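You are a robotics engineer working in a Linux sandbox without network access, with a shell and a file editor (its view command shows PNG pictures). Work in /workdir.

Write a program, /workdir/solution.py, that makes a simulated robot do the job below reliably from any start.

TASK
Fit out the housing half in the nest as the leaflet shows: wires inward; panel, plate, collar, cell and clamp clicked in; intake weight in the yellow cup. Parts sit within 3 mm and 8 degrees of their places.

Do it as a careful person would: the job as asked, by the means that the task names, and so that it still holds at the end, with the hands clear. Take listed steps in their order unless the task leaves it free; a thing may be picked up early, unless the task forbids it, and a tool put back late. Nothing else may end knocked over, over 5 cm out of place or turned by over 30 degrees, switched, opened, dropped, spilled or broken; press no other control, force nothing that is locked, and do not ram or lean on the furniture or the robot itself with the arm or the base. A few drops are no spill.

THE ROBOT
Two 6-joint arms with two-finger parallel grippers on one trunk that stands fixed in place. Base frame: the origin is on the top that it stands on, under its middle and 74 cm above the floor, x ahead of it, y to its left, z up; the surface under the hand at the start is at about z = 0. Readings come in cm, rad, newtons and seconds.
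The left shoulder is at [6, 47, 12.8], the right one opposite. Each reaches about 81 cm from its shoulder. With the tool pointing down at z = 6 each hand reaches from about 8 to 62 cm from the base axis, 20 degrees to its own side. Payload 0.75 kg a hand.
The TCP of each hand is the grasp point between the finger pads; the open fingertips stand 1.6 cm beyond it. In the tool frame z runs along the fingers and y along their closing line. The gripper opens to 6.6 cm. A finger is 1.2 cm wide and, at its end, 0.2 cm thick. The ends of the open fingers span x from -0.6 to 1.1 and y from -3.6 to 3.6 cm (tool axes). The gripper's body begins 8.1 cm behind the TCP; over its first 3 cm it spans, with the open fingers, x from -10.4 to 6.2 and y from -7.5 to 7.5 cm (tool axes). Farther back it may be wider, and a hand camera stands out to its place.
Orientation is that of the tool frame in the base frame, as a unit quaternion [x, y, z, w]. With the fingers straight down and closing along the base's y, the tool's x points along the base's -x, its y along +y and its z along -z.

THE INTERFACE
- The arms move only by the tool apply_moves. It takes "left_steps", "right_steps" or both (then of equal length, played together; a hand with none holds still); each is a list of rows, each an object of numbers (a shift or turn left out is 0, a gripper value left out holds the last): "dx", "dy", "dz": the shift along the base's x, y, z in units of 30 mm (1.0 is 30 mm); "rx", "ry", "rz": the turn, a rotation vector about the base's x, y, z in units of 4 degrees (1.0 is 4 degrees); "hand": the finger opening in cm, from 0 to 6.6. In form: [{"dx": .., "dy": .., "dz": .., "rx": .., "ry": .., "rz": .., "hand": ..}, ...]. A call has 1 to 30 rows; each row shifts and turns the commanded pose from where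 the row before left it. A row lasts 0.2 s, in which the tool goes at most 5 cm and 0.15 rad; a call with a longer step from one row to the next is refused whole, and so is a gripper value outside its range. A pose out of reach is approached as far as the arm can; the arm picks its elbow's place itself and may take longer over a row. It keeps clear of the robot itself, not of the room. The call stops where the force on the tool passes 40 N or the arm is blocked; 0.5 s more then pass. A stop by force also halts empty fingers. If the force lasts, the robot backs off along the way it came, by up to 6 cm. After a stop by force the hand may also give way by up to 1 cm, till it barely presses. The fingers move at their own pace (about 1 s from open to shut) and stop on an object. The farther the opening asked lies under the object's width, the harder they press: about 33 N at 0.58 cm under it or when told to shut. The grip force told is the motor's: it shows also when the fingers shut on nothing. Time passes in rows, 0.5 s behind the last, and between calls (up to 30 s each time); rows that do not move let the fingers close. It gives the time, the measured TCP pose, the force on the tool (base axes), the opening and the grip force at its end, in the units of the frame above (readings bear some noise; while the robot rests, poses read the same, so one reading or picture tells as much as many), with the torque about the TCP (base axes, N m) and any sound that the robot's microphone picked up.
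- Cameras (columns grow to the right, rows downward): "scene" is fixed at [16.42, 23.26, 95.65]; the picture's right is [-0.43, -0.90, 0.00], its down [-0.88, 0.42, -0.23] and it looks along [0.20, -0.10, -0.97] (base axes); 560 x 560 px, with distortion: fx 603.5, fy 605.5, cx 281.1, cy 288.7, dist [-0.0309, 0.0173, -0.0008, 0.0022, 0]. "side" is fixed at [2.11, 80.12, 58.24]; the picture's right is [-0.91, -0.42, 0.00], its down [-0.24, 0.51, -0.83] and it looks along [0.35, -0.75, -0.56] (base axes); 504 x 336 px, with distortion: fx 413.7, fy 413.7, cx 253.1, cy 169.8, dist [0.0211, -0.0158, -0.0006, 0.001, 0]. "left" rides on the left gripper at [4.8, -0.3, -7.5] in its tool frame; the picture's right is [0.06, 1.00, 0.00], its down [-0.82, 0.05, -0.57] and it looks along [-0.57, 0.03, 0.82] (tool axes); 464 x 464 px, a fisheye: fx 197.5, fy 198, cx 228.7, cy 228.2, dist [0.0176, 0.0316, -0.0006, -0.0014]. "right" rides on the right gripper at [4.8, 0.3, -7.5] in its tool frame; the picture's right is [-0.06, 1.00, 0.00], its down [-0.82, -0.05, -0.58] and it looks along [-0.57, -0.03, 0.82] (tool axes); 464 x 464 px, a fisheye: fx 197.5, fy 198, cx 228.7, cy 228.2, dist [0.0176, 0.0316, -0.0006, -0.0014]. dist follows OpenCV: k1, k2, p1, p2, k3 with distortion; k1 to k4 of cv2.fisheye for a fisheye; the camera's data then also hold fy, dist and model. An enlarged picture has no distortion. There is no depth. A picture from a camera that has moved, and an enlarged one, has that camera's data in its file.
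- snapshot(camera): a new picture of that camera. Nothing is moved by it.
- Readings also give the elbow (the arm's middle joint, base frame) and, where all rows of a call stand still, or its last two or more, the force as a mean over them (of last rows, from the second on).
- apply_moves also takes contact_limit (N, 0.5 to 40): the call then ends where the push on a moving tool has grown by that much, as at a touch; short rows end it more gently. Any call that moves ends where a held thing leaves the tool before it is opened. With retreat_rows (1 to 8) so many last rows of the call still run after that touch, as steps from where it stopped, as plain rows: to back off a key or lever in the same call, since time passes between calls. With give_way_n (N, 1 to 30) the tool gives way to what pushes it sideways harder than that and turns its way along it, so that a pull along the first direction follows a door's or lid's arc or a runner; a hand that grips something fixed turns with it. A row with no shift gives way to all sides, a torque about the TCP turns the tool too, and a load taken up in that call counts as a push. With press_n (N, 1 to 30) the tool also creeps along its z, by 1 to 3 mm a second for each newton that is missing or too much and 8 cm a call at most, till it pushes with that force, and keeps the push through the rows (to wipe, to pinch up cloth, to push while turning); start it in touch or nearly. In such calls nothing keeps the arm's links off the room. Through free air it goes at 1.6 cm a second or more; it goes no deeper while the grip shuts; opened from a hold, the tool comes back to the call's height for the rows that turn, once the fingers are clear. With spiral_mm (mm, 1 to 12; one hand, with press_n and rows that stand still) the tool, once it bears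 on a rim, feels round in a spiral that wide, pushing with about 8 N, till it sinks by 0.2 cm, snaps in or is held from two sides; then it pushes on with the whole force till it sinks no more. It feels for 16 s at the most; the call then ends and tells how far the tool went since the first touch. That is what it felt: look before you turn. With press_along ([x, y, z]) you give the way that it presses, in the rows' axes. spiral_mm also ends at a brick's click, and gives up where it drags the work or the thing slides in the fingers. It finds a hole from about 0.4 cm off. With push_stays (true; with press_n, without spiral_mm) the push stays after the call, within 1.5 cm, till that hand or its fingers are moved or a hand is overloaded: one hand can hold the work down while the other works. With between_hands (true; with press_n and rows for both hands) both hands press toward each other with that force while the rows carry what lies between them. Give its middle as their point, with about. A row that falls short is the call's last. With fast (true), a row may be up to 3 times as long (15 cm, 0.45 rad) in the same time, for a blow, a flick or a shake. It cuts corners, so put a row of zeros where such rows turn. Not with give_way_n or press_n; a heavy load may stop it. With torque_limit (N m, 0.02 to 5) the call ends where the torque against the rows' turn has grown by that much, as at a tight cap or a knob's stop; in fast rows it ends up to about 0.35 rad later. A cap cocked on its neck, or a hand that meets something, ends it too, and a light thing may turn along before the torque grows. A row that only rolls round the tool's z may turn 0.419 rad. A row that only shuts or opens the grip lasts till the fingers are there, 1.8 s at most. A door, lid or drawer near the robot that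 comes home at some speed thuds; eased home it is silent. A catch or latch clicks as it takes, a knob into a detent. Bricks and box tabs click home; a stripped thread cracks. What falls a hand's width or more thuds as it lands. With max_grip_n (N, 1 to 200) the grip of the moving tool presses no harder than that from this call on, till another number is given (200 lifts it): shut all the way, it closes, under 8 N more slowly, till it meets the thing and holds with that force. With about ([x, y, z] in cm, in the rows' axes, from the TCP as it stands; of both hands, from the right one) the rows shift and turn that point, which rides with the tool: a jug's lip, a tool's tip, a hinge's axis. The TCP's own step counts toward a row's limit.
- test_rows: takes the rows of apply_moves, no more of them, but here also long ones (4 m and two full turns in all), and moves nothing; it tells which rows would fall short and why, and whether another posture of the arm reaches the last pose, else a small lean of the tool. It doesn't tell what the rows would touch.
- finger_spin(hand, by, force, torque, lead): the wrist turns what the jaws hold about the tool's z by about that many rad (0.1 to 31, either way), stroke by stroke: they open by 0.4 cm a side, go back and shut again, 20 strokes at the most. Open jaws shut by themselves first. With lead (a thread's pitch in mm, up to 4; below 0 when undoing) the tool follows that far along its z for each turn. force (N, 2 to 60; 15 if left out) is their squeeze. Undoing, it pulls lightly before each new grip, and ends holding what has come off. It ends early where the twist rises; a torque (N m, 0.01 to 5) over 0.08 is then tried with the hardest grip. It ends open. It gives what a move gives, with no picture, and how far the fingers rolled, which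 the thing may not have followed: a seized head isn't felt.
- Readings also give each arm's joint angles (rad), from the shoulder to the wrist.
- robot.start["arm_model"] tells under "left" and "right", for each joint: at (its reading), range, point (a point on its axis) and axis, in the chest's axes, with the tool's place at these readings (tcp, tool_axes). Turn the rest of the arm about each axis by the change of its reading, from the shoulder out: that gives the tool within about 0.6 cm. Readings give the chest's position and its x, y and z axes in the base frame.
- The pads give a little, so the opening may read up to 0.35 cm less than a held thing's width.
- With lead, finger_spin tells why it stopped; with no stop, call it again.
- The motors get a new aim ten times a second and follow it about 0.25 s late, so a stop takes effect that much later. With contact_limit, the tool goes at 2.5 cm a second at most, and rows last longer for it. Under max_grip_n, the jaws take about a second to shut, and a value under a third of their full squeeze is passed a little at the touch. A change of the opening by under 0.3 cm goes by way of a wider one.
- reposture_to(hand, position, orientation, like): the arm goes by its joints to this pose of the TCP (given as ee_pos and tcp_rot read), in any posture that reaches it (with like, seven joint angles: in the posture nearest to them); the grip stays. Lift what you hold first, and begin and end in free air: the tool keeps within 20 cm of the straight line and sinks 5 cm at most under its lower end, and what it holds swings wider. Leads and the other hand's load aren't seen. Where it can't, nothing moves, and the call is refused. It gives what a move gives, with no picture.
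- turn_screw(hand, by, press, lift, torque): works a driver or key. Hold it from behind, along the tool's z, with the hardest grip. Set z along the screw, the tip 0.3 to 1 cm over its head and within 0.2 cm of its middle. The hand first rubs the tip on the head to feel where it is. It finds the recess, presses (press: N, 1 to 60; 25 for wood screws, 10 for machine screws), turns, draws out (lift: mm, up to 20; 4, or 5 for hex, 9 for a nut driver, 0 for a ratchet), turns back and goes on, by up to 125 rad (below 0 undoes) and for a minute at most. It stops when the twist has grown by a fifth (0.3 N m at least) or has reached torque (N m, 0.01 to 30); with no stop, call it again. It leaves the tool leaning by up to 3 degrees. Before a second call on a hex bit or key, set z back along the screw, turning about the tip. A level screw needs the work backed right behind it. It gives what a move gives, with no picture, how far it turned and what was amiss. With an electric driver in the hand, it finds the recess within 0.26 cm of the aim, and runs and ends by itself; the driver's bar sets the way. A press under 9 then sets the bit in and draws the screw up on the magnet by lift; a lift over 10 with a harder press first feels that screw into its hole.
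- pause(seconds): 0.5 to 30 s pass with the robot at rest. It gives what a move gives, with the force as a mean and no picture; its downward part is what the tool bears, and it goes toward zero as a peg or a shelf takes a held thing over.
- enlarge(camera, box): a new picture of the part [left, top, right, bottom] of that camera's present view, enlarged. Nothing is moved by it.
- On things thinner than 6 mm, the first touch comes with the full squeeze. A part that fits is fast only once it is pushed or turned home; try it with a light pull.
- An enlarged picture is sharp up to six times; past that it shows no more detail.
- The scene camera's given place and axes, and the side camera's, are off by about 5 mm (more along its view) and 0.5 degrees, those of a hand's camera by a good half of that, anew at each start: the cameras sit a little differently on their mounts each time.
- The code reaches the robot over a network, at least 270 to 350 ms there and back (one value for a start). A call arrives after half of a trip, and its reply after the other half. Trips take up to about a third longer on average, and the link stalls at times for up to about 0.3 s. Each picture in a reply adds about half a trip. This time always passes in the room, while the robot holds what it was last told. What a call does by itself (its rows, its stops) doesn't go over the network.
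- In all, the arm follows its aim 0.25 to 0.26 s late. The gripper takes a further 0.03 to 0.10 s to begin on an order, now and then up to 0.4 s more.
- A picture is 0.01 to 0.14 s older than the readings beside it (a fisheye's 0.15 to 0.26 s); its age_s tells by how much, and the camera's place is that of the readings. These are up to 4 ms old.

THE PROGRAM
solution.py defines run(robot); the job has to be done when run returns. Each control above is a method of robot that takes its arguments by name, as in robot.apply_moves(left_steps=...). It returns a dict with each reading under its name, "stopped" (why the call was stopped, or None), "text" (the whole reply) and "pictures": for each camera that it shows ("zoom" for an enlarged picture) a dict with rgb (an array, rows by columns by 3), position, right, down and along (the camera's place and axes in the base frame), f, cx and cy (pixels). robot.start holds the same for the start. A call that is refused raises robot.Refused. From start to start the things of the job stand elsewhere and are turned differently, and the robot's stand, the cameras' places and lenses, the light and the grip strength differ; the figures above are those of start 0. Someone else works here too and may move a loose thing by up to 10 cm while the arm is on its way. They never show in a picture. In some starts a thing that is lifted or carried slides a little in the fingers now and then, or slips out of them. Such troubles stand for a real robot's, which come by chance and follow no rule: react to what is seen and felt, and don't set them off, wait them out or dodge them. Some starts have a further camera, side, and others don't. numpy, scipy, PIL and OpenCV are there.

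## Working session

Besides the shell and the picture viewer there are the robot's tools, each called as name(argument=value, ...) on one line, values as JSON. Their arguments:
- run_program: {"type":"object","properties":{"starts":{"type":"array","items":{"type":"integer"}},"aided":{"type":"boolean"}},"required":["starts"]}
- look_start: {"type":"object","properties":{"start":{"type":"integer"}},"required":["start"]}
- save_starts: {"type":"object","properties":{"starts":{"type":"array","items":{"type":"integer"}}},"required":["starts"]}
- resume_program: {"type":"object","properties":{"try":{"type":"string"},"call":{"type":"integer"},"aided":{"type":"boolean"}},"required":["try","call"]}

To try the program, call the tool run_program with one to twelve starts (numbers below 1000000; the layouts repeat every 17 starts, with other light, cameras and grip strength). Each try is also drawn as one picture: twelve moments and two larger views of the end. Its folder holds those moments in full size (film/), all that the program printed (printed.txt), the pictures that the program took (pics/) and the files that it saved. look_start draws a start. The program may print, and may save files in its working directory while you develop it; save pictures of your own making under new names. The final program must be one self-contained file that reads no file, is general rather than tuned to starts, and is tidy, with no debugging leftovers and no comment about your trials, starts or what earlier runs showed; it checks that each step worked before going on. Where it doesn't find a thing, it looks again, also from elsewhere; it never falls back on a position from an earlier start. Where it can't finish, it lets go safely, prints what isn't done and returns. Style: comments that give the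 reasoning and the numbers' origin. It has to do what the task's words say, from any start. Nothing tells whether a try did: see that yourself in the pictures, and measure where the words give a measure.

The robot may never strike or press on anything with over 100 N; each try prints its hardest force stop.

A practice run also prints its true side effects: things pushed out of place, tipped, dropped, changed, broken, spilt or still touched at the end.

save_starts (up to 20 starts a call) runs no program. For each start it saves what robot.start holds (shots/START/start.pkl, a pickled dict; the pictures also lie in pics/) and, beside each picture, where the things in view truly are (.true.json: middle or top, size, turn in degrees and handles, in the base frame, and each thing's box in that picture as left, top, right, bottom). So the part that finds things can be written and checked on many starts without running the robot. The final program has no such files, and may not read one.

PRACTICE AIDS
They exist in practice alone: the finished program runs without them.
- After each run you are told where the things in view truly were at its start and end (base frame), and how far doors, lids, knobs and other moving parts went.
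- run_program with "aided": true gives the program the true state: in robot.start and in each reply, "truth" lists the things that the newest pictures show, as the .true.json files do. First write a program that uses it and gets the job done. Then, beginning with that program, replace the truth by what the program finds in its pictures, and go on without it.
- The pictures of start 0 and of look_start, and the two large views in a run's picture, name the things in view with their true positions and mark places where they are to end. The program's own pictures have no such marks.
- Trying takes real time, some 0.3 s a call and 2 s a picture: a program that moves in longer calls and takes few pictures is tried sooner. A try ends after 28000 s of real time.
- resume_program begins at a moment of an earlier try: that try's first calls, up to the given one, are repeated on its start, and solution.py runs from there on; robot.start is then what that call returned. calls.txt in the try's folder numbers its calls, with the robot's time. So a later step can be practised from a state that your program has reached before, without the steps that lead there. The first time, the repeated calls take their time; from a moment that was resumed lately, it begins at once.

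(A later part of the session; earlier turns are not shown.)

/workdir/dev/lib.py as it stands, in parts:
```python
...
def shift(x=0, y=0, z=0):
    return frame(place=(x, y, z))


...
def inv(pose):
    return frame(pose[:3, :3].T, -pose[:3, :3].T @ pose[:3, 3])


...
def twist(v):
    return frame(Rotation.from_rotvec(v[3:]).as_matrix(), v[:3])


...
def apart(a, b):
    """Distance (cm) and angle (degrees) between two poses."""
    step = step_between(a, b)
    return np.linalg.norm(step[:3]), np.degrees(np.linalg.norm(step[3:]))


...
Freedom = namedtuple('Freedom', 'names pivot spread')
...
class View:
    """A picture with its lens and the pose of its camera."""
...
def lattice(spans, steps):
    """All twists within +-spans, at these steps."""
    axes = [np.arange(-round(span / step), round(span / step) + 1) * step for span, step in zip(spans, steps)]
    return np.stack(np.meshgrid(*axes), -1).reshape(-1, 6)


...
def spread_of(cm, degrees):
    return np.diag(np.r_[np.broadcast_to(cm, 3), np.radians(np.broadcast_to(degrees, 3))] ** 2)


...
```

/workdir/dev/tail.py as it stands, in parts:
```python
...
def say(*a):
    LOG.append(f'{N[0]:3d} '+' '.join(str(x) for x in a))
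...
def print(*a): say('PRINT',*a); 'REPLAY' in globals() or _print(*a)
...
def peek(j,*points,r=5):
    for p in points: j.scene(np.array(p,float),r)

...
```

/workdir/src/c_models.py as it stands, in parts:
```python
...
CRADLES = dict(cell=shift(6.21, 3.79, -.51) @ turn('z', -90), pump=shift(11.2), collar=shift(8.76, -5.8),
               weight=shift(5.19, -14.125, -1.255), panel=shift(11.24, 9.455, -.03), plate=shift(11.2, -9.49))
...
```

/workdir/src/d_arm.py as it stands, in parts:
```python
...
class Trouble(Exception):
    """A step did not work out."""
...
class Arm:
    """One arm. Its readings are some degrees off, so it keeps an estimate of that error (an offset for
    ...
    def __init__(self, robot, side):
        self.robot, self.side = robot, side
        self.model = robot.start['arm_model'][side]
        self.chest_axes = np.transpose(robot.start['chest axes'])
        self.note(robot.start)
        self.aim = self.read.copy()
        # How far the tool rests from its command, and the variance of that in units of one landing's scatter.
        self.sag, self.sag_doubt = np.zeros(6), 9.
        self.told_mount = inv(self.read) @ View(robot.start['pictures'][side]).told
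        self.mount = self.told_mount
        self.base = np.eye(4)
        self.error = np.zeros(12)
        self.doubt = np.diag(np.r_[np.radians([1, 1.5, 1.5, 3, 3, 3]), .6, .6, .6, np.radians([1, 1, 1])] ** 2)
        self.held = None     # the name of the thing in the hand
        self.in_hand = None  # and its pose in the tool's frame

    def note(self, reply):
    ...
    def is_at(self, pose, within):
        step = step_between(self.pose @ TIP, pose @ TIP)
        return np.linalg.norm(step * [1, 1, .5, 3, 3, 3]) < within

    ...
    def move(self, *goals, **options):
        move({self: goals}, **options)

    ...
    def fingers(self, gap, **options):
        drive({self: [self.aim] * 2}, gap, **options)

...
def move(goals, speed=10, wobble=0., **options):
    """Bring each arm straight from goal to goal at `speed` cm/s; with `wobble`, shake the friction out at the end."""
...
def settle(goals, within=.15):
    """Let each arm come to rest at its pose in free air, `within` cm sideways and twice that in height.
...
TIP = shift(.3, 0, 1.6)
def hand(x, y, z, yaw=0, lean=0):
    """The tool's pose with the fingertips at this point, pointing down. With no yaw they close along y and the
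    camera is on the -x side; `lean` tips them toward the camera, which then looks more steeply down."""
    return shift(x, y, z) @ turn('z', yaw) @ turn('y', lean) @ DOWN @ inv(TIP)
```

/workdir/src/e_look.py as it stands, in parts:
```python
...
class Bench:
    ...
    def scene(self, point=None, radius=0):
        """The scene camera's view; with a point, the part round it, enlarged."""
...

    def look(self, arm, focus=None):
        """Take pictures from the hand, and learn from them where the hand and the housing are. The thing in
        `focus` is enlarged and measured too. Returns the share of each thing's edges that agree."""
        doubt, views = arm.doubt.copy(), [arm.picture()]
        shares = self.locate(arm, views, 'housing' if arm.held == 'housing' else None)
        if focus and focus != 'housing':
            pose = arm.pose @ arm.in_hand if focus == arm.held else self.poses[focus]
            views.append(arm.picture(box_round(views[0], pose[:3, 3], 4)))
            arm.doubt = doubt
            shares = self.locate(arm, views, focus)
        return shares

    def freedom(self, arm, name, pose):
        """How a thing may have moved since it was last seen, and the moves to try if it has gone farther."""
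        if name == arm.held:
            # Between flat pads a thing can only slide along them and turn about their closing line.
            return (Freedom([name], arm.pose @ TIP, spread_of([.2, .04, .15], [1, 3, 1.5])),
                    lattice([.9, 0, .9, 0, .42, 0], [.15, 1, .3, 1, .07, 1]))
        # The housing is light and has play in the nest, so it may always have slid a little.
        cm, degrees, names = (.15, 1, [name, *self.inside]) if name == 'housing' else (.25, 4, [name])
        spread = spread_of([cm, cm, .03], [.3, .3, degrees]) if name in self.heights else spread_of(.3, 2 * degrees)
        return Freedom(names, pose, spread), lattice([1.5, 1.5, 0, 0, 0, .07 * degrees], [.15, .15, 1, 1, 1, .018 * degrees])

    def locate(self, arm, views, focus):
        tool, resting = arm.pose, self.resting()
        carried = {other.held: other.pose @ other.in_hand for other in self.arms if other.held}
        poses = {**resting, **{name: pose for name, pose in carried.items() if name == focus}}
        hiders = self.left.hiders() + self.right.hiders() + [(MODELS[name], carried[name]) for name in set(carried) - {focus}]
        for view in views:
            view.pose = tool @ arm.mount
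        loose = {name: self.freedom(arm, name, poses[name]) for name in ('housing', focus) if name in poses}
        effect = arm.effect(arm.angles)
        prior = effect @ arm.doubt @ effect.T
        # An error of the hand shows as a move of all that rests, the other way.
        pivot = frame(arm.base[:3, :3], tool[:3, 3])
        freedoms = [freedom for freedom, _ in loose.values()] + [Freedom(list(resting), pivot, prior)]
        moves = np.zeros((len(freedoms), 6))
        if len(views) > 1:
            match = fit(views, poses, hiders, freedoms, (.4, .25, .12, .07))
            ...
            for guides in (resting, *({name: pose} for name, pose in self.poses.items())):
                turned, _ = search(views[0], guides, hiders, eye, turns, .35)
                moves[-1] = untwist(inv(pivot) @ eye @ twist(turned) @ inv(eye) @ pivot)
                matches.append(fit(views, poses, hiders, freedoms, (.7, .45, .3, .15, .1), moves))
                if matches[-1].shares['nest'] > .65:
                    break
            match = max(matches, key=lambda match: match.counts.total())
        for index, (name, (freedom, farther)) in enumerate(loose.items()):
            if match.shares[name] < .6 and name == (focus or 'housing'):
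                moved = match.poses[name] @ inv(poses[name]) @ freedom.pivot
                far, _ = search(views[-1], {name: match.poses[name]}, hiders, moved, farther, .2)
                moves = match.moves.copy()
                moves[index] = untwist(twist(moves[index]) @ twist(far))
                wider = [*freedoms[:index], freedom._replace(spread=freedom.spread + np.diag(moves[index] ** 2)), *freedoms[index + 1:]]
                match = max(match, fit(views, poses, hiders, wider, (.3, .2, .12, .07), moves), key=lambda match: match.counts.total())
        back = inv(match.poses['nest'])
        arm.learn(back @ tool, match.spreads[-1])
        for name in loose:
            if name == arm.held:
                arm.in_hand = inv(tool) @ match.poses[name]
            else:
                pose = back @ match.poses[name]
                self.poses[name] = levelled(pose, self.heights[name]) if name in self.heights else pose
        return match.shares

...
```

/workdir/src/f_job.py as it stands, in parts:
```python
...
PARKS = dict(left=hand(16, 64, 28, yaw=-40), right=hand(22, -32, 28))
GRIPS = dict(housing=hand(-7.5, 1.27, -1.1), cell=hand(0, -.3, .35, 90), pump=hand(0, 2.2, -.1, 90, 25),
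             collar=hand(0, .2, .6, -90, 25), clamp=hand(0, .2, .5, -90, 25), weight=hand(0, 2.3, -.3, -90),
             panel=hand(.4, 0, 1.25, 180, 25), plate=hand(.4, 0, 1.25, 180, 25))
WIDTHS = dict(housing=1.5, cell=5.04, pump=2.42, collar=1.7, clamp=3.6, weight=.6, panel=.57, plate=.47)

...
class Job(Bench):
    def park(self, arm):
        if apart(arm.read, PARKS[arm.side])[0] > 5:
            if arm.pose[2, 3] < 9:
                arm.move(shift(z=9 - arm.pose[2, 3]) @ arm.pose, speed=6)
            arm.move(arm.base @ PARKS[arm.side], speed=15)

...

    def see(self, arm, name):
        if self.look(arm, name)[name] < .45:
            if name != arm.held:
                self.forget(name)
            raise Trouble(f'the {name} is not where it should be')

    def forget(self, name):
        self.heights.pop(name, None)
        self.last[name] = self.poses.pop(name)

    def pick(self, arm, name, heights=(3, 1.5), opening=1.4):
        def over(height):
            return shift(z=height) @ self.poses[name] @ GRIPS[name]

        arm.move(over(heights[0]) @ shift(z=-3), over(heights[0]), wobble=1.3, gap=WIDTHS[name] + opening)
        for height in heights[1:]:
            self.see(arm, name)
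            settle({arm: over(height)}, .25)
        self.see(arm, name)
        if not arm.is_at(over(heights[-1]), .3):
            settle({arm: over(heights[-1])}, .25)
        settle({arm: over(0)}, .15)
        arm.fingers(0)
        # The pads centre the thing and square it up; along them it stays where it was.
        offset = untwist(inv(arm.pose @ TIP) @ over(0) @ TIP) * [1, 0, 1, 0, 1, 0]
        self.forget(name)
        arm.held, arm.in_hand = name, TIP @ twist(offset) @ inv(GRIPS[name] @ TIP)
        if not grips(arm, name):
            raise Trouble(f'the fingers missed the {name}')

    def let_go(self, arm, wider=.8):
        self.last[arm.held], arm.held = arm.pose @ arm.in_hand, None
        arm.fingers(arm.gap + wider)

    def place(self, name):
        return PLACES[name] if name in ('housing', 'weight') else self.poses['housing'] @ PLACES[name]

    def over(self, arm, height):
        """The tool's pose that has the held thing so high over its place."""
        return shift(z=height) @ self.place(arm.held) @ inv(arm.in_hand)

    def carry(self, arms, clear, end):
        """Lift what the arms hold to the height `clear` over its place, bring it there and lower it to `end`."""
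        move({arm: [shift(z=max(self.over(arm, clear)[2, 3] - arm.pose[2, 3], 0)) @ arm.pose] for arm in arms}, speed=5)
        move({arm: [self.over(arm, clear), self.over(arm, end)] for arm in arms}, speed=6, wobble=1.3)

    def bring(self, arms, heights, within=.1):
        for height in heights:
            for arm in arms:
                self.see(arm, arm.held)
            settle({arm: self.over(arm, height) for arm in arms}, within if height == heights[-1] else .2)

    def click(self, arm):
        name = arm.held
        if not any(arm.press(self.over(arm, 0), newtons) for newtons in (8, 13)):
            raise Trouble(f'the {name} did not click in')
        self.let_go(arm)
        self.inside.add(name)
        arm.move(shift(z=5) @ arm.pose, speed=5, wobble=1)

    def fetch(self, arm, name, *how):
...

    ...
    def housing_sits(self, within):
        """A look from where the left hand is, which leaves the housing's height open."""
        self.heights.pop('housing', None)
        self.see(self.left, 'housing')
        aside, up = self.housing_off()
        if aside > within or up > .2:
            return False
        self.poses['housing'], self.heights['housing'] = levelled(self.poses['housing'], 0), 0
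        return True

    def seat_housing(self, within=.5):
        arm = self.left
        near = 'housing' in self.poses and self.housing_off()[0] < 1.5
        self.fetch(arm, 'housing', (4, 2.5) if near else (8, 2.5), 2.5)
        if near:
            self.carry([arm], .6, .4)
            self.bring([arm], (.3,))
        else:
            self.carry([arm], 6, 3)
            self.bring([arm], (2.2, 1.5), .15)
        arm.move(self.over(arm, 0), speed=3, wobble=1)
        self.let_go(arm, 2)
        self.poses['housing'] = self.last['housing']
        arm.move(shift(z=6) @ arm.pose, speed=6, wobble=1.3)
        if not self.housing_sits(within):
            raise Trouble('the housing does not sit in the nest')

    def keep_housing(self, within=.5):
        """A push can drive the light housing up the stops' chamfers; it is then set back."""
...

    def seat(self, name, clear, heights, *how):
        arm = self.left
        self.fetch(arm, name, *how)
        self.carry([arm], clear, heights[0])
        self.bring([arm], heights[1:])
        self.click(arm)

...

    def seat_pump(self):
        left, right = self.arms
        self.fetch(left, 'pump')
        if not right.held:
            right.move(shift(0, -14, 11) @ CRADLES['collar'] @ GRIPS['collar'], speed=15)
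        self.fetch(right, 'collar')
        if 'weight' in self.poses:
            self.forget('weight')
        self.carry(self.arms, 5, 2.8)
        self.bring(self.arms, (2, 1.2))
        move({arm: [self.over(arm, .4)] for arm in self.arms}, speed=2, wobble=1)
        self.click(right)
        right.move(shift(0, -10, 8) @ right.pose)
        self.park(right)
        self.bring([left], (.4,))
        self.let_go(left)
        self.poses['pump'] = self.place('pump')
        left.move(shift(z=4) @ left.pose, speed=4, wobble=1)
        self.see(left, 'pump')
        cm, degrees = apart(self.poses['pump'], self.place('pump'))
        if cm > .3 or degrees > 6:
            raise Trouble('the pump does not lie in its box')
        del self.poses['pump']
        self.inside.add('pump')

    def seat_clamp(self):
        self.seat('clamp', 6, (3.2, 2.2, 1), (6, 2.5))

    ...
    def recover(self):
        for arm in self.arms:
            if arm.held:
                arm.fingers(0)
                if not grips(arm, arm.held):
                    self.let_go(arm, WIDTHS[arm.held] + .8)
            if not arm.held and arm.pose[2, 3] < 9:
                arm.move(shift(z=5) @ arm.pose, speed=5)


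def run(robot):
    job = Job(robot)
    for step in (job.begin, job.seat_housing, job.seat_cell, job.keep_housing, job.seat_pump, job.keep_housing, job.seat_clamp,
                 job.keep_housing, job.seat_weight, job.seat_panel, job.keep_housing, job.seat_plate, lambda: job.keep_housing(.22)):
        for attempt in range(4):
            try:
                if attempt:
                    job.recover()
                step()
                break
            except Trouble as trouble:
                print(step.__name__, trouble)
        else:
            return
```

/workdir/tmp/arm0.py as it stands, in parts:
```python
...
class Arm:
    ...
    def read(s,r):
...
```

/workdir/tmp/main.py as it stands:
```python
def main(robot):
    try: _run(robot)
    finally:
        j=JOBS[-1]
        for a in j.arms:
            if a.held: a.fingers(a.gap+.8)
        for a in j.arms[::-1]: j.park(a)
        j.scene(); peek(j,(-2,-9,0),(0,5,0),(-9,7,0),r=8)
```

```bash
cd /workdir; for d in $(ls -d runs/* | tail -2); do echo $d; ./L 0 $d | grep -v " fit " | cut -c1-150; done
```

```text
runs/023_start1
 7 fingers right 6.6 -> 6.6 tip [-9.08 -9.28 6.06 -0.57 -0.12 -0.19]
 10 fingers right 3 -> 2.99 tip [-9.06 -9.26 6.04 -0.46 -0.23 -0.19]
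 18 fingers left 6.6 -> 6.59 tip [-9.37 -2.75 5.97 0.57 0.11 0.04]
 26 settle 1 [-0.01 0.06 -0.02]
 28 settle 1 [0.06 0.03 0.1]
 29 fingers left 0 -> 1.44 tip [-8.95 26.64 -2.3 -0.23 -2.82 6.49]
 34 settle 1 [0.03 -0.11 0.02]
 36 settle 1 [-0.03 0.01 0.07]
 38 fingers left 3.42 -> 3.41 tip [-7.37 1.27 -0.88 -0.4 -0.08 -2.67]
 40 PRINT seat_housing the housing does not sit in the nest
 44 settle 1 [-0.03 0.05 -0.14]
 46 settle 1 [0.01 -0.03 0.1]
 47 fingers left 0 -> 1.42 tip [-7.5 1.32 -0.9 -0.24 0.07 -0.24]
 51 settle 1 [0 0.08 -0.05]
 53 fingers left 3.41 -> 3.42 tip [-7.49 1.29 -0.77 -0.31 -0.23 -1.76]
 59 settle 1 [0 -0.03 0.03]
 62 settle 1 [-0.08 0.06 0.04]
 63 fingers left 0 -> 4.87 tip [5.84 3.85 -0.11 -0.15 0.09 -0.27]
 69 settle 1 [-0.03 0.12 0.03]
 73 settle 2 [0.01 0.01 0.1]
 74 press 8 False off [-0.03 0.1 0.08] F [-0.6 2.1 -2.4]
 75 TEXT None heard: snap
 75 press 13 True off [-0.09 0.18 -0.14] F [-1.9 2.2 -3.2]
 76 fingers left 5.67 -> 5.67 tip [-10.02 7.96 -0.18 0.03 -0.37 91.4]
 83 settle 1 [-0.09 -0.02 -0.07]
 86 settle 1 [0.01 0.03 -0.01]
 87 fingers left 0 -> 2.28 tip [11.17 2.2 -0.07 0.01 25.27 90.66]
 93 settle 2 [0.01 -0.05 0.19]
 96 settle 1 [-0.05 -0.04 -0.01]
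 97 fingers right 0 -> 1.6 tip [8.75 -5.63 0.61 0.11 25.19 -90.07]
104 settle 1 [-0.03 0.04 0.16] [-0.01 -0.08 -0.11]
109 settle 1 [0.04 0.05 -0.06] [0.01 0 0.01]
111 press 8 False off [-0.1 0.02 0.18] F [4.8 6.2 2.7]
112 press 13 False off [-0.07 0.01 0.17] F [0.7 0.8 1.5]
112 PRINT seat_pump the collar did not click in
113 fingers left 0 -> 2.28 tip [-0.05 2.22 0.21 -0.01 22.66 90.72]
114 fingers right 0 -> 1.6 tip [-2.4 -5.58 0.83 -0.68 24.35 -90.66]
121 settle 1 [0 0.02 -0.06] [0.01 -0.08 -0.03]
126 settle 1 [-0.02 0.01 -0.03] [0.02 -0.01 0.11]
128 TEXT None heard: snap
128 press 8 True off [-0.01 0.02 -0.06] F [4.2 6.9 -0.6]
129 fingers right 2.4 -> 2.39 tip [-2.36 -5.73 0.57 -0.85 23.84 -90.31]
135 settle 1 [0.04 -0.04 0.1]
136 fingers left 3.08 -> 3.08 tip [-0.07 2.12 0.2 -0.06 22.32 90.8]
139 PRINT seat_pump the pump does not lie in its box
144 settle 1 [-0.07 0.05 -0.13]
147 settle 1 [0.02 0.02 -0.02]
148 fingers left 0 -> 2.29 tip [0.1 2.3 0.09 2.14 27.67 91.24]
159 settle 3 [-0.17 -0.12 -0.22]
162 settle 1 [0.01 0.02 0.21]
163 fingers right 0 -> 1.58 tip [-2.17 -5.81 0.67 0.65 24.59 -88.86]
170 settle 1 [-0.08 0.05 0.01] [-0.02 0.02 -0.18]
177 settle 3 [-0.02 -0.02 0.08] [0.07 -0.01 0.09]
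179 press 8 False off [-0.11 0.04 0.54] F [1.5 1.5 2.9]
180 press 13 False off [-0.6 0.09 0.03] F [3.6 6.2 2.8]
180 PRINT seat_pump the collar did not click in
181 fingers left 0 -> 2.29 tip [1.08 4.66 0.88 -0.72 24.48 88.88]
182 fingers right 0 -> 1.61 tip [-1.77 -2.85 0.81 -0.89 25.28 -90.93]
189 settle 1 [-0.02 0.08 -0.08] [0.01 -0.09 -0.09]
197 settle 4 [-0.03 0 -0.11] [0.05 -0.02 -0.07]
199 press 8 False off [0.17 0 0.61] F [5.5 6 6.7]
200 press 13 False off [0.08 -0.12 0.61] F [0.9 -0.5 4.8]
200 PRINT seat_pump the collar did not click in
201 fingers left 3.09 -> 3.07 tip [2.31 6.6 0.74 -0.78 19.16 92.75]
202 fingers right 2.41 -> 2.41 tip [0.23 -1.29 1.31 -0.05 25.88 -87.82]
runs/023_start2
 7 fingers right 6.6 -> 6.6 tip [-9.19 -9.32 6.13 -0.34 0 0.19]
 15 fingers left 6.6 -> 6.61 tip [-9.11 -2.86 6.14 0.69 -0.35 -0.15]
 23 settle 1 [-0.05 0 -0.12]
 25 settle 1 [-0.07 -0.05 0.05]
 26 fingers left 0 -> 1.42 tip [3.09 27.28 -2.23 -0.18 -2.41 -2]
 31 settle 1 [0.07 0.01 -0.03]
 34 settle 2 [0.05 -0.01 -0.05]
 36 fingers left 3.36 -> 3.29 tip [-7.6 1.31 -0.97 0.03 -0.2 -2.9]
 42 settle 1 [-0.12 -0.14 0.01]
 45 settle 1 [0.01 0.06 0.05]
 46 fingers left 0 -> 4.87 tip [5.94 3.84 -0.09 -0.03 -0.03 -0.09]
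 52 settle 1 [-0.12 0.12 -0.03]
 55 settle 1 [0.08 0.04 -0.02]
 56 press 8 False off [0.11 0.12 0.13] F [0.7 1.5 -3.1]
 57 TEXT None heard: snap
 57 press 13 True off [0.12 0.13 -0.08] F [2.6 -2.1 -5.5]
 58 fingers left 5.67 -> 5.68 tip [-9.84 8.11 -0.1 -0.15 -0.67 90.44]
 65 settle 1 [0.02 -0.01 0.08]
 69 settle 2 [-0.03 0.09 0.21]
 70 fingers left 0 -> 2.28 tip [11.2 2.32 0.13 -0.39 25.23 89.39]
 76 settle 2 [-0.06 -0.11 0.36]
 80 settle 2 [-0.02 -0.08 -0.14]
 81 fingers right 0 -> 1.56 tip [8.74 -5.7 0.51 0.19 24.93 -90.12]
 88 settle 1 [0.08 0.05 0.06] [-0.04 0.02 0.16]
 98 settle 6 [0.08 0.03 -0.1] [-0.03 -0.03 -0.01]
100 TEXT None heard: snap
100 press 8 True off [0.03 -0.19 -0.02] F [3.9 3.6 -0.2]
101 fingers right 2.36 -> 2.37 tip [-2.5 -5.46 0.51 -0.02 30.7 -90.07]
109 settle 3 [0 -0.08 -0.05]
110 fingers left 3.08 -> 3.09 tip [0.02 2.21 0.19 -0.08 19.31 88.33]
113 PRINT seat_pump the pump does not lie in its box
118 settle 1 [-0.02 0.02 -0.03]
122 settle 2 [-0.1 0.03 0]
123 fingers left 0 -> 2.32 tip [-0.02 2.34 0.28 -1.19 27.92 88.19]
134 settle 3 [-0.1 0.05 -0.27]
137 settle 1 [-0.01 -0.08 0]
138 fingers right 0 -> 1.59 tip [-2.69 -5.74 0.57 0.8 26.81 -89.87]
147 settle 3 [0.15 0.13 -0.05] [-0.04 0.08 0.02]
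154 settle 3 [0.05 -0.01 0.12] [0.05 0.03 -0.13]
156 press 8 False off [0.36 -0.25 -0.07] F [7.5 8.7 -0.5]
157 press 13 False off [0.32 -0.31 -0.09] F [-3.1 -8.5 -3.2]
157 PRINT seat_pump the collar did not click in
158 fingers left 0 -> 2.32 tip [0.62 4.1 0.94 -1.19 22.87 85.96]
159 fingers right 0 -> 1.6 tip [-2.22 -3.59 0.62 0.15 24.14 -92.78]
166 settle 1 [0.03 -0.08 0.02] [-0.17 -0.01 -0.1]
176 settle 6 [0.02 -0.07 0.1] [-0.06 -0.05 -0.04]
178 press 8 False off [-0.28 -0.09 0.2] F [-2.2 -3.7 3.2]
179 press 13 False off [-0.55 0.02 -0.3] F [4.8 8 4.7]
179 PRINT seat_pump the collar did not click in
180 fingers left 0 -> 2.32 tip [1.55 6 0.88 -0.94 18.64 85.27]
181 fingers right 0 -> 1.65 tip [-1.65 -1.26 0.37 -1.1 24.63 -92.84]
188 settle 1 [-0.07 -0.07 -0.16] [-0.01 0.09 -0.26]
200 settle 8 [-0.08 -0.05 -0.08] [0.04 0.05 0.05]
202 press 8 False off [0.01 0.14 0.99] F [-13.7 -20 1.4]
203 press 13 False off [-0.05 0.03 0.82] F [4 6.5 8]
203 PRINT seat_pump the collar did not click in
204 fingers left 3.13 -> 3.11 tip [3.22 8.32 0.85 -1 18.42 86.47]
205 fingers right 2.44 -> 2.42 tip [0.44 1.36 1.46 -0.1 26.03 -92.43]
```

```bash
cd /workdir && ls -l --time-style=full-iso runs/023_start1/pics | awk '{print $7,$9}' | sed -n '3p;$p'; ls -l --time-style=full-iso runs/023_start2/pics | awk '{print $7,$9}' | sed -n '3p;$p'; python3 - <<'E'
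import pickle
C=pickle.load(open('/workdir/runs/023_start2/calls.pkl','rb'))
for t in C[112][2]['truth'][:12]: print(t)
E
./L 81 runs/023_start2 | awk '$1<=113' | cut -c1-200
```

```text
00:00:00.000000000 000_left.png
00:00:00.000000000 250_zoom.png
00:00:00.000000000 000_left.png
00:00:00.000000000 255_zoom.png
{'name': 'bare housing half', 'centre': [29.4, 10.1, 2.0], 'size': [20.0, 18.1, 2.0], 'yaw': -91.0, 'tilt': 0, 'foot_top_z': [1.0, 3.0]}
{'name': 'leaded pump', 'centre': [35.4, 9.7, 3.0], 'size': [9.4, 2.4, 2.4], 'yaw': -91.0, 'tilt': 3, 'foot_top_z': [1.7, 4.2]}
{'name': 'piped intake weight', 'centre': [29.3, -3.6, 1.7], 'size': [2.1, 1.4, 1.4], 'yaw': 90.0, 'tilt': 2, 'foot_top_z': [1.0, 2.4]}
{'name': 'leaded switch panel', 'centre': [46.7, 19.4, 3.0], 'size': [0.8, 5.6, 3.4], 'yaw': -90.0, 'tilt': 1, 'foot_top_z': [1.2, 4.7]}
{'name': 'leaded lamp plate', 'centre': [46.7, 0.5, 3.0], 'size': [0.5, 5.6, 3.4], 'yaw': -90.0, 'tilt': 0, 'foot_top_z': [1.2, 4.7]}
{'name': 'leaded battery cell', 'centre': [25.6, 18.4, 2.5], 'size': [1.5, 5.0, 1.4], 'yaw': -91.0, 'tilt': 1, 'foot_top_z': [1.8, 3.2]}
{'name': 'piped bottle collar', 'centre': [32.8, 4.2, 3.0], 'size': [2.7, 1.7, 2.7], 'yaw': -91.0, 'tilt': 6, 'foot_top_z': [1.5, 4.5]}
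{'name': 'pump clamp', 'centre': [25.4, 33.0, 1.3], 'size': [1.6, 3.6, 2.5], 'yaw': -85.0, 'tilt': 0, 'foot_top_z': [0.0, 2.5]}
{'name': 'black cell wire', 'centre': [37.7, 16.8, 3.0], 'corners': [[28.2, 18.1, 2.7], [28.2, 18.1, 2.7], [45.8, 17.8, 3.4], [46.3, 19.0, 3.7]], 'top_z': 3.9}
{'name': 'red cell wire', 'centre': [37.3, 17.7, 2.8], 'corners': [[28.2, 18.6, 2.7], [28.2, 18.6, 2.7], [45.6, 18.4, 3.6], [45.9, 19.0, 3.7]], 'top_z': 3.7}
{'name': 'black motor wire', 'centre': [41.0, 15.9, 3.2], 'corners': [[34.6, 15.0, 2.9], [34.7, 14.3, 2.9], [46.2, 17.1, 3.5], [46.7, 19.0, 3.7]], 'top_z': 3.8}
{'name': 'short feed tube', 'centre': [35.5, 4.9, 3.3], 'corners': [[33.7, 4.2, 3.0], [35.2, 3.7, 3.1], [36.4, 4.6, 3.6], [35.9, 7.1, 3.5]], 'top_z': 3.6}
 81 fingers right 0 -> 1.56 tip [8.74 -5.7 0.51 0.19 24.93 -90.12]
 84 fit 31 v1 housing 0.75/179 [-0.09 0.1 0.01 0.02 0.03 0.1] | nest 0.79/115 [-0.01 0.01 0.09 0.36 -0.53 -0.08]
 85 fit 32 v2 housing 0.81/333 [-0.05 0.11 0.01 0 0.25 -0.2] | pump 0.87/206 [-0.05 0.14 3.33 -2.83 0.43 0.14] | nest 0.75/186 [-0.09 0.05 -0.09 -0.33 -0.04 0.27]
 86 fit 33 v1 housing 0.88/279 [-0.06 0.05 0.01 0.01 0.14 -0.12] | nest 0.97/125 [-0.08 0.23 0.06 -0.06 -0.27 -0.03]
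 87 fit 34 v2 housing 0.86/438 [-0.06 0.06 0.02 0.04 0.23 -0.02] | collar 0.52/50 [-2.37 -5.89 3.19 -0.57 -0.4 0.32] | nest 0.89/153 [0.04 0 0.01 -0.06 0.15 0]
 87 fit 35 v2 housing 0.86/436 [-0.06 0.06 0.02 0.04 0.23 -0.02] | collar 0.79/78 [-2.36 -6 3.27 -6.23 -0.44 0.87] | nest 0.89/153 [0.04 0 0.01 -0.06 0.15 0]
 88 settle 1 [0.08 0.05 0.06] [-0.04 0.02 0.16]
 89 fit 36 v1 housing 0.79/205 [-0.07 0.1 0.01 0.07 0.11 -0.03] | nest 0.76/93 [0.04 -0.05 0.05 0.11 -0.03 -0.2]
 90 fit 37 v2 housing 0.87/363 [-0.05 0.1 0.01 -0.05 0.23 -0.1] | pump 0.98/226 [-0.05 0.15 2.1 0.46 -0.29 0.6] | nest 0.72/159 [-0.05 0.03 -0.05 -0.14 0.03 0.09]
 91 fit 38 v1 housing 0.89/293 [-0.08 0.05 0.01 -0.05 0.13 0.04] | nest 0.94/108 [-0.03 -0.01 0 0.11 -0.14 -0.16]
 92 fit 39 v2 housing 0.92/435 [-0.07 0.06 0.01 -0.05 0.22 0.08] | collar 0.94/75 [-2.53 -5.48 2.17 0.42 0.16 -0.43] | nest 0.94/136 [0.03 -0.02 -0.01 0.06 0.08 0.01]
 98 settle 6 [0.08 0.03 -0.1] [-0.03 -0.03 -0.01]
100 TEXT None heard: snap
100 press 8 True off [0.03 -0.19 -0.02] F [3.9 3.6 -0.2]
101 fingers right 2.36 -> 2.37 tip [-2.5 -5.46 0.51 -0.02 30.7 -90.07]
105 fit 40 v1 housing 0.86/265 [-0.01 0.04 0.01 0.05 0.13 -0.52] | nest 0.71/82 [0.04 -0.04 0.05 0.08 -0.02 -0.19]
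106 fit 41 v2 housing 0.91/453 [0 0.02 0.02 -0.04 0.2 -0.62] | pump 0.97/229 [-0.15 -0.07 0.71 -3.5 -0.12 0] | nest 0.73/161 [-0.04 0.04 -0.02 -0.08 0.05 0.13]
109 settle 3 [0 -0.08 -0.05]
110 fingers left 3.08 -> 3.09 tip [0.02 2.21 0.19 -0.08 19.31 88.33]
112 fit 42 v1 housing 0.74/217 [-0.14 0 0.02 0.05 0.15 -0.98] | nest 0.87/125 [0 -0.04 0.03 -0.01 -0.15 -0.05]
113 fit 43 v2 housing 0.86/499 [-0.12 0 0.02 -0.05 0.2 -1.24] | pump 0.95/222 [-0.09 0.06 0.43 -1.73 -0.18 -1.37] | nest 0.77/170 [-0.04 0.01 -0.06 -0.08 0.1 0.24]
113 PRINT seat_pump the pump does not lie in its box
```

```bash
cd /workdir && ./R 023_start2 c67 32.1 35.1 39.1 41.1 43.1; head -12 runs/023_start2/calls.txt | cut -c1-200; python3 - <<'E'
import pickle
C=pickle.load(open('/workdir/runs/023_start2/calls.pkl','rb'))
print([(i,C[i][2].get('t')) for i in (19,38,60,110,111)])
E
```

```text
1 2.9 s apply_moves
2 6.6 s apply_moves
3 6.9 s snapshot
4 8.4 s snapshot
5 16.9 s apply_moves
6 18.3 s apply_moves
7 19.6 s apply_moves
8 20.0 s snapshot
9 20.5 s enlarge
10 21.1 s snapshot
11 23.9 s apply_moves
12 27.4 s apply_moves
[(19, 43.5), (38, None), (60, None), (110, 338.2), (111, 343.7)]
```

View /workdir/tmp/m.png

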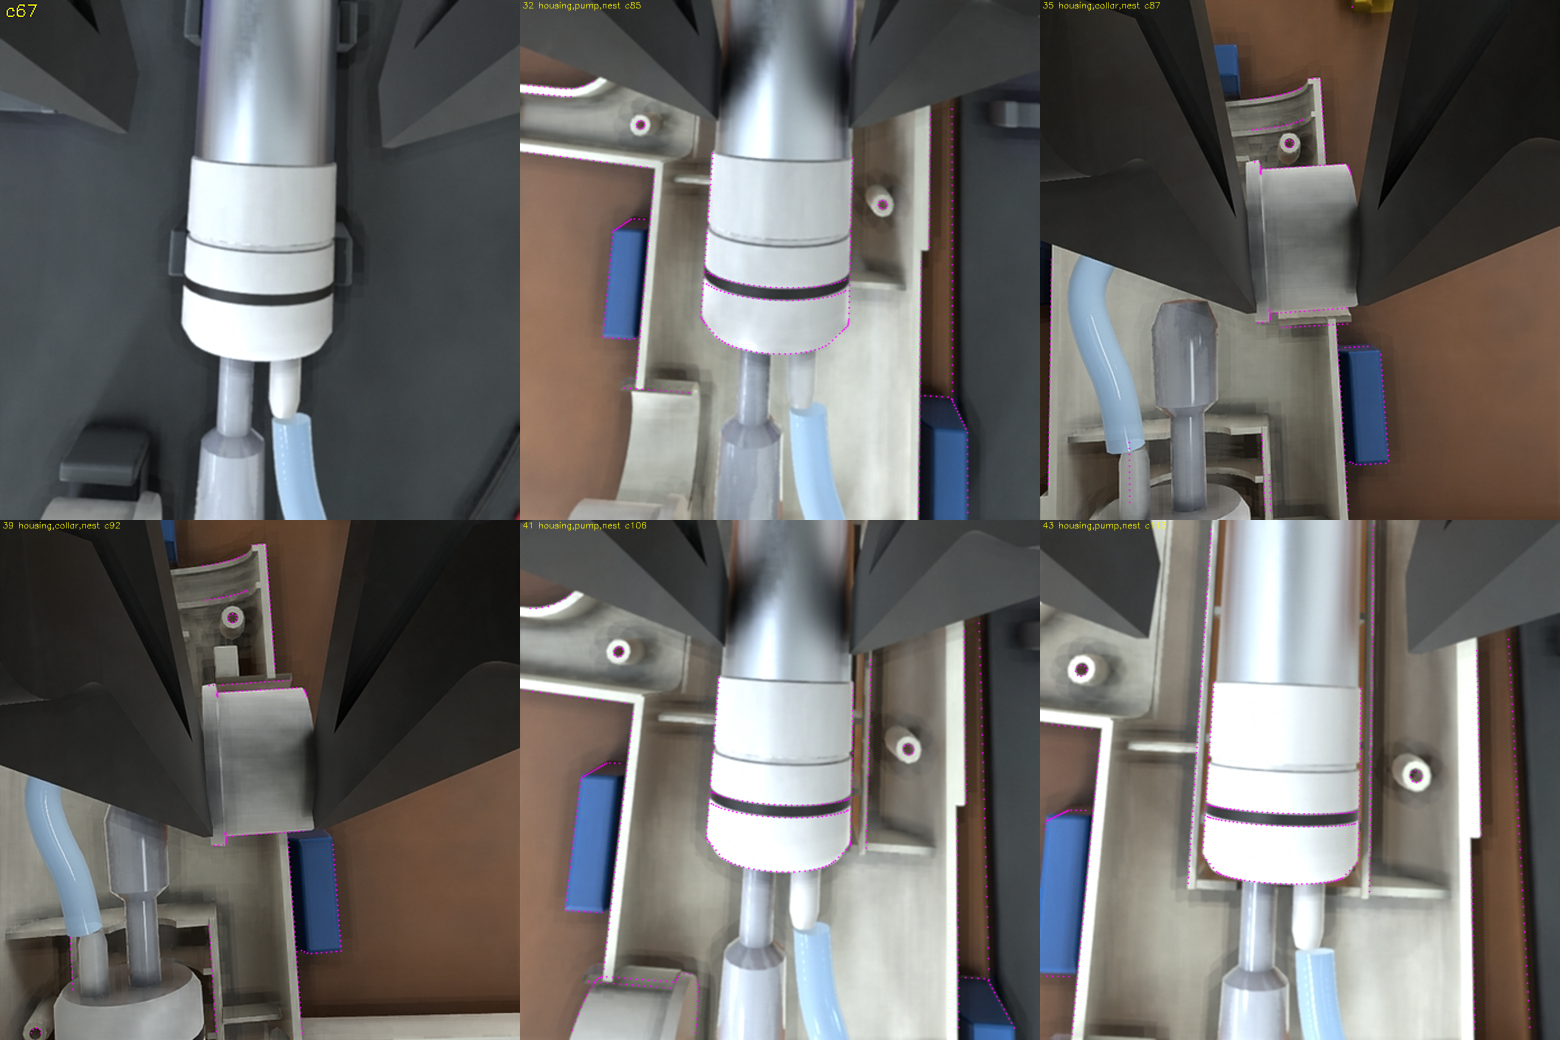

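```bash
cd /workdir && cat > tmp/tr.py <<'E'
"""tr.py run name [from to]: truth of a thing in the nest frame whenever it changes"""
import pickle,sys,glob,numpy as np
d=sorted(glob.glob('/workdir/runs/'+sys.argv[1]+'*'))[-1]
C=pickle.load(open(d+'/calls.pkl','rb')); a,b=(int(x) for x in sys.argv[3:5]) if len(sys.argv)>3 else (0,9999)
off=int(open(d+'/first').read()) if glob.glob(d+'/first') else 0
K=dict(housing='bare housing half',pump='leaded pump',weight='piped intake weight',panel='leaded switch panel',plate='leaded lamp plate',cell='leaded battery cell',collar='piped bottle collar',clamp='pump clamp')
for name in sys.argv[2].split(','):
    last=None; out=[]
    for i,(n,kw,r) in enumerate(C):
        if isinstance(r,str) or not a<=i+off<=b: continue
        for t in r.get('truth') or []:
            if t['name']==K[name]:
                s=f"{np.round(np.array(t['centre'])-[35.5,10,3],1).tolist()} {t['yaw']+90:.0f} t{t['tilt']}".replace(',','')
                if s!=last: out.append(f'{i+off}:{s}')
                last=s
    print(name,' '.join(out))
E
./L 26 runs/023_start1 | awk '$1<=56' | cut -c1-200; python3 tmp/tr.py 023_start1 housing 0 140; python3 tmp/tr.py 023_start1 pump,collar 95 140
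```

```text
 26 settle 1 [-0.01 0.06 -0.02]
 27 fit 11 v1 housing 0.92/338 [-1.51 26.18 -0.96 -0.28 -2.61 6.58] | nest 0.88/23 [0 -0.03 -0.08 0.09 0.02 0]
 28 settle 1 [0.06 0.03 0.1]
 29 fingers left 0 -> 1.44 tip [-8.95 26.64 -2.3 -0.23 -2.82 6.49]
 33 fit 12 v1 housing 0.95/292 [0 0.61 2.04 0.97 0.26 2.65] | nest 0.99/81 [0.02 -0.02 0.02 0.02 -0.15 0.1]
 34 settle 1 [0.03 -0.11 0.02]
 35 fit 13 v1 housing 0.96/297 [0.05 -0.12 2.23 0.01 -0.05 0.1] | nest 0.97/90 [-0.01 -0.01 0.02 0 -0.02 0.07]
 36 settle 1 [-0.03 0.01 0.07]
 38 fingers left 3.42 -> 3.41 tip [-7.37 1.27 -0.88 -0.4 -0.08 -2.67]
 40 fit 14 v1 housing 0.92/298 [0.08 0.12 0.11 -0.57 0.15 0.71] | nest 0.89/144 [0.01 -0.01 -0.06 -0.09 0 -0.11]
 40 PRINT seat_housing the housing does not sit in the nest
 43 fit 15 v1 housing 0.93/336 [0.08 0.11 0.08 -0.43 0.2 0.67] | nest 0.88/129 [0.01 -0.04 0 0 0.04 0.05]
 44 settle 1 [-0.03 0.05 -0.14]
 45 fit 16 v1 housing 0.92/354 [0.08 0.11 0.06 -0.32 0.14 0.62] | nest 0.84/121 [0 0.02 -0.03 0.02 0 0.03]
 46 settle 1 [0.01 -0.03 0.1]
 47 fingers left 0 -> 1.42 tip [-7.5 1.32 -0.9 -0.24 0.07 -0.24]
 50 fit 17 v1 housing 0.96/309 [0.05 0.08 0.55 -0.08 0.09 1.18] | nest 0.97/94 [-0.01 0.02 0.03 -0.03 -0.02 0.03]
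 51 settle 1 [0 0.08 -0.05]
 53 fingers left 3.41 -> 3.42 tip [-7.49 1.29 -0.77 -0.31 -0.23 -1.76]
 55 fit 18 v1 housing 0.87/286 [0.09 0.1 0.09 -0.58 0.37 0.78] | nest 0.94/151 [-0.01 0 -0.01 -0.02 -0.02 -0.11]
housing 0:[-7.4 25.5 -2.2] 6 t2 29:[-7.3 25.5 -2.2] 9 t2 30:[-7.5 25.7 4.5] 9 t2 31:[-6.0 0.0 1.2] 3 t1 32:[-6.0 0.3 1.0] 3 t1 33:[-6.0 0.3 1.1] 3 t1 34:[-6.0 -0.2 1.2] 0 t0 36:[-6.0 0.0 0.6] 0 t0 37:[-5.9 0.0 -0.9] 1 t1 38:[-5.9 0.0 -1.0] 1 t0 48:[-6.0 0.0 -0.8] 0 t0 49:[-6.0 -0.1 -0.5] 1 t0 51:[-6.0 0.0 -0.8] 0 t0 52:[-5.9 0.0 -0.8] 1 t0 53:[-5.9 0.0 -1.0] 1 t0 74:[-5.9 0.0 -1.0] 0 t0 75:[-6.0 0.1 -1.0] 0 t0 110:[-5.9 -0.1 -1.0] 1 t0 111:[-5.9 0.0 -1.0] 1 t0 115:[-6.0 -0.1 -1.0] 1 t0 127:[-5.9 -0.1 -1.0] 1 t0 128:[-5.9 -0.1 -0.9] 1 t0 129:[-5.9 -0.1 -1.0] 1 t0
pump 95:[11.3 -0.3 0.0] 0 t2 98:[11.2 -0.2 3.9] 1 t3 99:[0.0 -0.2 3.1] 0 t2 100:[0.0 -0.1 3.1] 0 t2 104:[0.0 -0.3 1.9] 0 t3 109:[0.1 -0.3 0.9] 0 t3 110:[0.1 -0.3 0.2] 1 t3 111:[0.1 -0.3 0.2] 0 t3 112:[0.0 -0.3 0.2] 0 t3 115:[-0.1 -0.3 3.8] 0 t4 116:[0.1 -0.4 2.5] 0 t3 119:[0.1 -0.4 2.5] 1 t3 121:[0.1 -0.5 1.6] 1 t3 124:[0.1 -0.5 1.7] 1 t3 126:[0.1 -0.4 0.9] 1 t3 127:[0.1 -0.5 0.2] 1 t3 135:[0.2 -0.5 0.2] 1 t3 136:[0.1 -0.4 0.0] 1 t0
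collar 95:[8.8 -5.8 0.0] 0 t0 96:[8.9 -5.9 0.0] 1 t1 97:[8.8 -5.8 0.0] 1 t1 98:[8.9 -5.9 4.1] 1 t1 99:[-2.4 -5.7 3.2] 1 t1 104:[-2.4 -5.8 1.9] 0 t0 109:[-2.4 -5.8 1.2] 0 t0 110:[-2.3 -5.8 0.6] 0 t0 111:[-2.5 -5.7 0.2] 0 t0 113:[-2.4 -5.7 0.2] 0 t0 115:[-2.4 -5.8 3.8] 0 t1 116:[-2.4 -5.8 2.7] 0 t0 121:[-2.4 -6.0 2.0] 0 t0 123:[-2.3 -5.9 2.0] 0 t0 124:[-2.3 -5.9 2.1] 0 t0 126:[-2.3 -5.9 1.4] 0 t0 127:[-2.4 -5.9 0.4] 0 t0 128:[-2.3 -5.9 0.0] 1 t0 129:[-2.3 -5.9 0.0] 1 t1
```

```bash
cd /workdir
python3 - <<'E'
p='src/d_arm.py'; s=open(p).read()
s=s.replace("""        self.held = None     # the name of the thing in the hand
        self.in_hand = None  # and its pose in the tool's frame
""","""        self.held = None                   # the name of the thing in the hand
        self.gripped = self.in_hand = None  # its pose in the tool's frame: as taken, and as last seen
""")
open(p,'w').write(s)

p='src/e_look.py'; s=open(p).read()
s=s.replace("""    def look(self, arm, focus=None):""","""    def look(self, arm, focus=None, trusting=False):""")
s=s.replace("""            shares = self.locate(arm, views, focus)
        return shares
""","""            shares = self.locate(arm, views, focus, trusting)
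        return shares
""")
s=s.replace("""    def freedom(self, arm, name, pose):""","""    def freedom(self, arm, name, pose, trusting):""")
s=s.replace("""            return (Freedom([name], arm.pose @ TIP, spread_of([.2, .04, .15], [1, 3, 1.5])),
                    lattice([.9, 0, .9, 0, .42, 0], [.15, 1, .3, 1, .07, 1]))
""","""            # The round cell and collar show no turn about it, which is their own axis.
            tilt = dict(cell=0, collar=0, housing=3).get(name, 1)
            spread = spread_of([.15, .04, .08], [1, tilt + .01, 1.5]) * (.05 if trusting else 4 if name == 'housing' else 1)
            return Freedom([name], arm.pose @ TIP, spread), lattice([.9, 0, .9, 0, .42 * bool(tilt), 0], [.15, 1, .3, 1, .07, 1])
""")
s=s.replace("""    def locate(self, arm, views, focus):""","""    def locate(self, arm, views, focus, trusting=False):""")
s=s.replace("""        carried = {other.held: other.pose @ other.in_hand for other in self.arms if other.held}""","""        carried = {other.held: other.pose @ other.gripped for other in self.arms if other.held}""")
s=s.replace("self.freedom(arm, name, poses[name]) for","self.freedom(arm, name, poses[name], trusting) for")
s=s.replace("""            if match.shares[name] < .6 and name == (focus or 'housing'):""","""            if match.shares[name] < .6 and name == (focus or 'housing') and not trusting:""")
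s=s.replace("""                arm.in_hand = inv(tool) @ match.poses[name]
""","""                arm.in_hand = inv(tool) @ match.poses[name]
                # Small differences are the fit's own errors, and must not add up from look to look.
                if name == 'housing' or (np.array(apart(arm.in_hand, arm.gripped)) > [.3, 5]).any():
                    arm.gripped = arm.in_hand
""")
open(p,'w').write(s)

p='src/c_models.py'; s=open(p).read()
open(p,'w').write(s)

p='src/f_job.py'; s=open(p).read()
s=s.replace("housing=hand(-7.5, 1.27, -1.1)","housing=hand(-7.5, 1.27, -1.1, -2.8)").replace("pump=hand(0, 2.2, -.1, 90, 25)","pump=hand(0, 2.2, -.35, 90, 25)")
s=s.replace("""    def see(self, arm, name):
        if self.look(arm, name)[name] < .45:
""","""    def see(self, arm, name):
        # Over the white housing a white part in the hand shows too few edges to be measured anew.
        trusting = name == arm.held and name in PALE and (arm.pose @ TIP)[0, 3] < 5
        if self.look(arm, name, trusting)[name] < .45 and not trusting:
""")
s=s.replace("""WIDTHS = dict(""","""PALE = 'collar', 'panel', 'plate'
WIDTHS = dict(""")
s=s.replace("""heights=(3, 1.5), opening""","""heights=(2.2,), opening""")
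s=s.replace("""        if not arm.is_at(over(heights[-1]), .3):
            settle({arm: over(heights[-1])}, .25)
""","""        if not arm.is_at(over(heights[-1]), .4):
            settle({arm: over(heights[-1])}, .25)
            self.see(arm, name)
""")
s=s.replace("""        arm.held, arm.in_hand = name, TIP @ twist(offset) @ inv(GRIPS[name] @ TIP)
""","""        arm.held = name
        arm.gripped = arm.in_hand = TIP @ twist(offset) @ inv(GRIPS[name] @ TIP)
""")
s=s.replace("for newtons in (8, 13))","for newtons in (9, 14))")
s=s.replace("arm.move(shift(z=5) @ arm.pose, speed=5, wobble=1)","arm.move(shift(z=5) @ arm.pose, speed=5)")
s=s.replace("arm.move(shift(z=6) @ arm.pose, speed=6, wobble=1.3)","arm.move(shift(z=6) @ arm.pose, speed=6)")
s=s.replace("aside > within or up > .2","aside > within or up > .35")
s=s.replace("""        return shift(z=height) @ self.place(arm.held) @ inv(arm.in_hand)
""","""        # The collar's flange has to pass the inner end of its seat, so it gets 1 mm of room on that side.
        return shift(.1 * (arm.held == 'collar'), 0, height) @ self.place(arm.held) @ inv(arm.in_hand)
""")
old=s[s.index("    def seat_pump(self):"):s.index("    def seat_clamp(self):")]
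new='''    def seat_collar(self):
        left, right = self.arms
        self.fetch(left, 'pump')
        if not right.held:
            right.move(shift(0, -14, 11) @ CRADLES['collar'] @ GRIPS['collar'], speed=15)
        self.fetch(right, 'collar')
        if 'weight' in self.poses:
            self.forget('weight')
        self.carry(self.arms, 5, 2.8)
        self.bring(self.arms, (1.8, .9))
        self.click(right)
        right.move(shift(0, -10, 8) @ right.pose)
        self.park(right)

    def seat_pump(self):
        arm = self.left
        self.fetch(arm, 'pump')
        self.bring([arm], (.6,))
        self.let_go(arm)
        self.poses['pump'], self.heights['pump'] = self.place('pump'), 0
        arm.move(shift(z=4) @ arm.pose, speed=4)
        self.see(arm, 'pump')
        cm, degrees = apart(self.poses['pump'], self.place('pump'))
        if cm > .28 or degrees > 5:
            raise Trouble('the pump does not lie in its box')
        self.forget('pump')
        self.inside.add('pump')

'''
s=s.replace(old,new)
old=s[s.index("def run(robot):"):]
new='''STEPS = (Job.begin, Job.seat_housing, Job.seat_cell, Job.keep_housing, Job.seat_collar, Job.seat_pump, Job.keep_housing,
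         Job.seat_clamp, Job.keep_housing, Job.seat_weight, Job.seat_panel, Job.keep_housing, Job.seat_plate, Job.true_housing)


def attempt(job, step):
    for again in range(ATTEMPTS):
        try:
            if again:
                job.recover()
            step(job)
            return True
        except Trouble as trouble:
            print(step.__name__, trouble)
    return False


ATTEMPTS = 4


def run(robot):
    job = Job(robot)
    for step in STEPS:
        if not attempt(job, step):
            return
'''
s=s.replace(old,new)
s=s.replace("""    def seat(self, name,""","""    def true_housing(self):
        self.keep_housing(.22)

    def seat(self, name,""")
open(p,'w').write(s)

p='dev/tail.py'; s=open(p).read()
s+='''
def save_state(j,k):
    if 'REPLAY' in globals(): return
    def clean(d): return {a:b for a,b in d.items() if a not in('robot','left','right','arms','wide')}
    wide=copy.copy(j.wide); wide.channels={}
    pickle.dump((k,N[0],clean(j.__dict__),[clean(a.__dict__) for a in j.arms],wide.__dict__),open(f'state_{N[0]}.pkl','wb'))
def load_state(robot,path):
    k,n,d,arms,wide=pickle.load(open(path,'rb')); N[0]=n
    j=Job.__new__(Job); j.__dict__.update(d); j.robot=robot; j.arms=[]
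    for a in arms:
        arm=Arm.__new__(Arm); arm.__dict__.update(a); arm.robot=robot; j.arms.append(arm)
    j.left,j.right=j.arms=tuple(j.arms); j.wide=View.__new__(View); j.wide.__dict__.update(wide)
    if 'REPLAY' not in globals(): open('first','w').write(str(n))
    return j,k
def steps(j,first=0,last=99,tries=2):
    global ATTEMPTS; ATTEMPTS=tries
    try:
        for k,step in list(enumerate(STEPS))[first:last+1]:
            say('STEP',k,step.__name__)
            if not attempt(j,step): break
            save_state(j,k+1)
    finally:
        for a in j.arms:
            if a.held: a.fingers(a.gap+.8)
        for a in j.arms[::-1]: j.park(a)
        j.scene(); peek(j,(-2,-9,0),(0,5,0),r=8)
'''
open(p,'w').write(s)
open('tmp/main.py','w').write('''def main(robot):
    steps(Job(robot))
''')
E
python3 build.py dev/tail.py tmp/main.py
```

```text
(no output)
```

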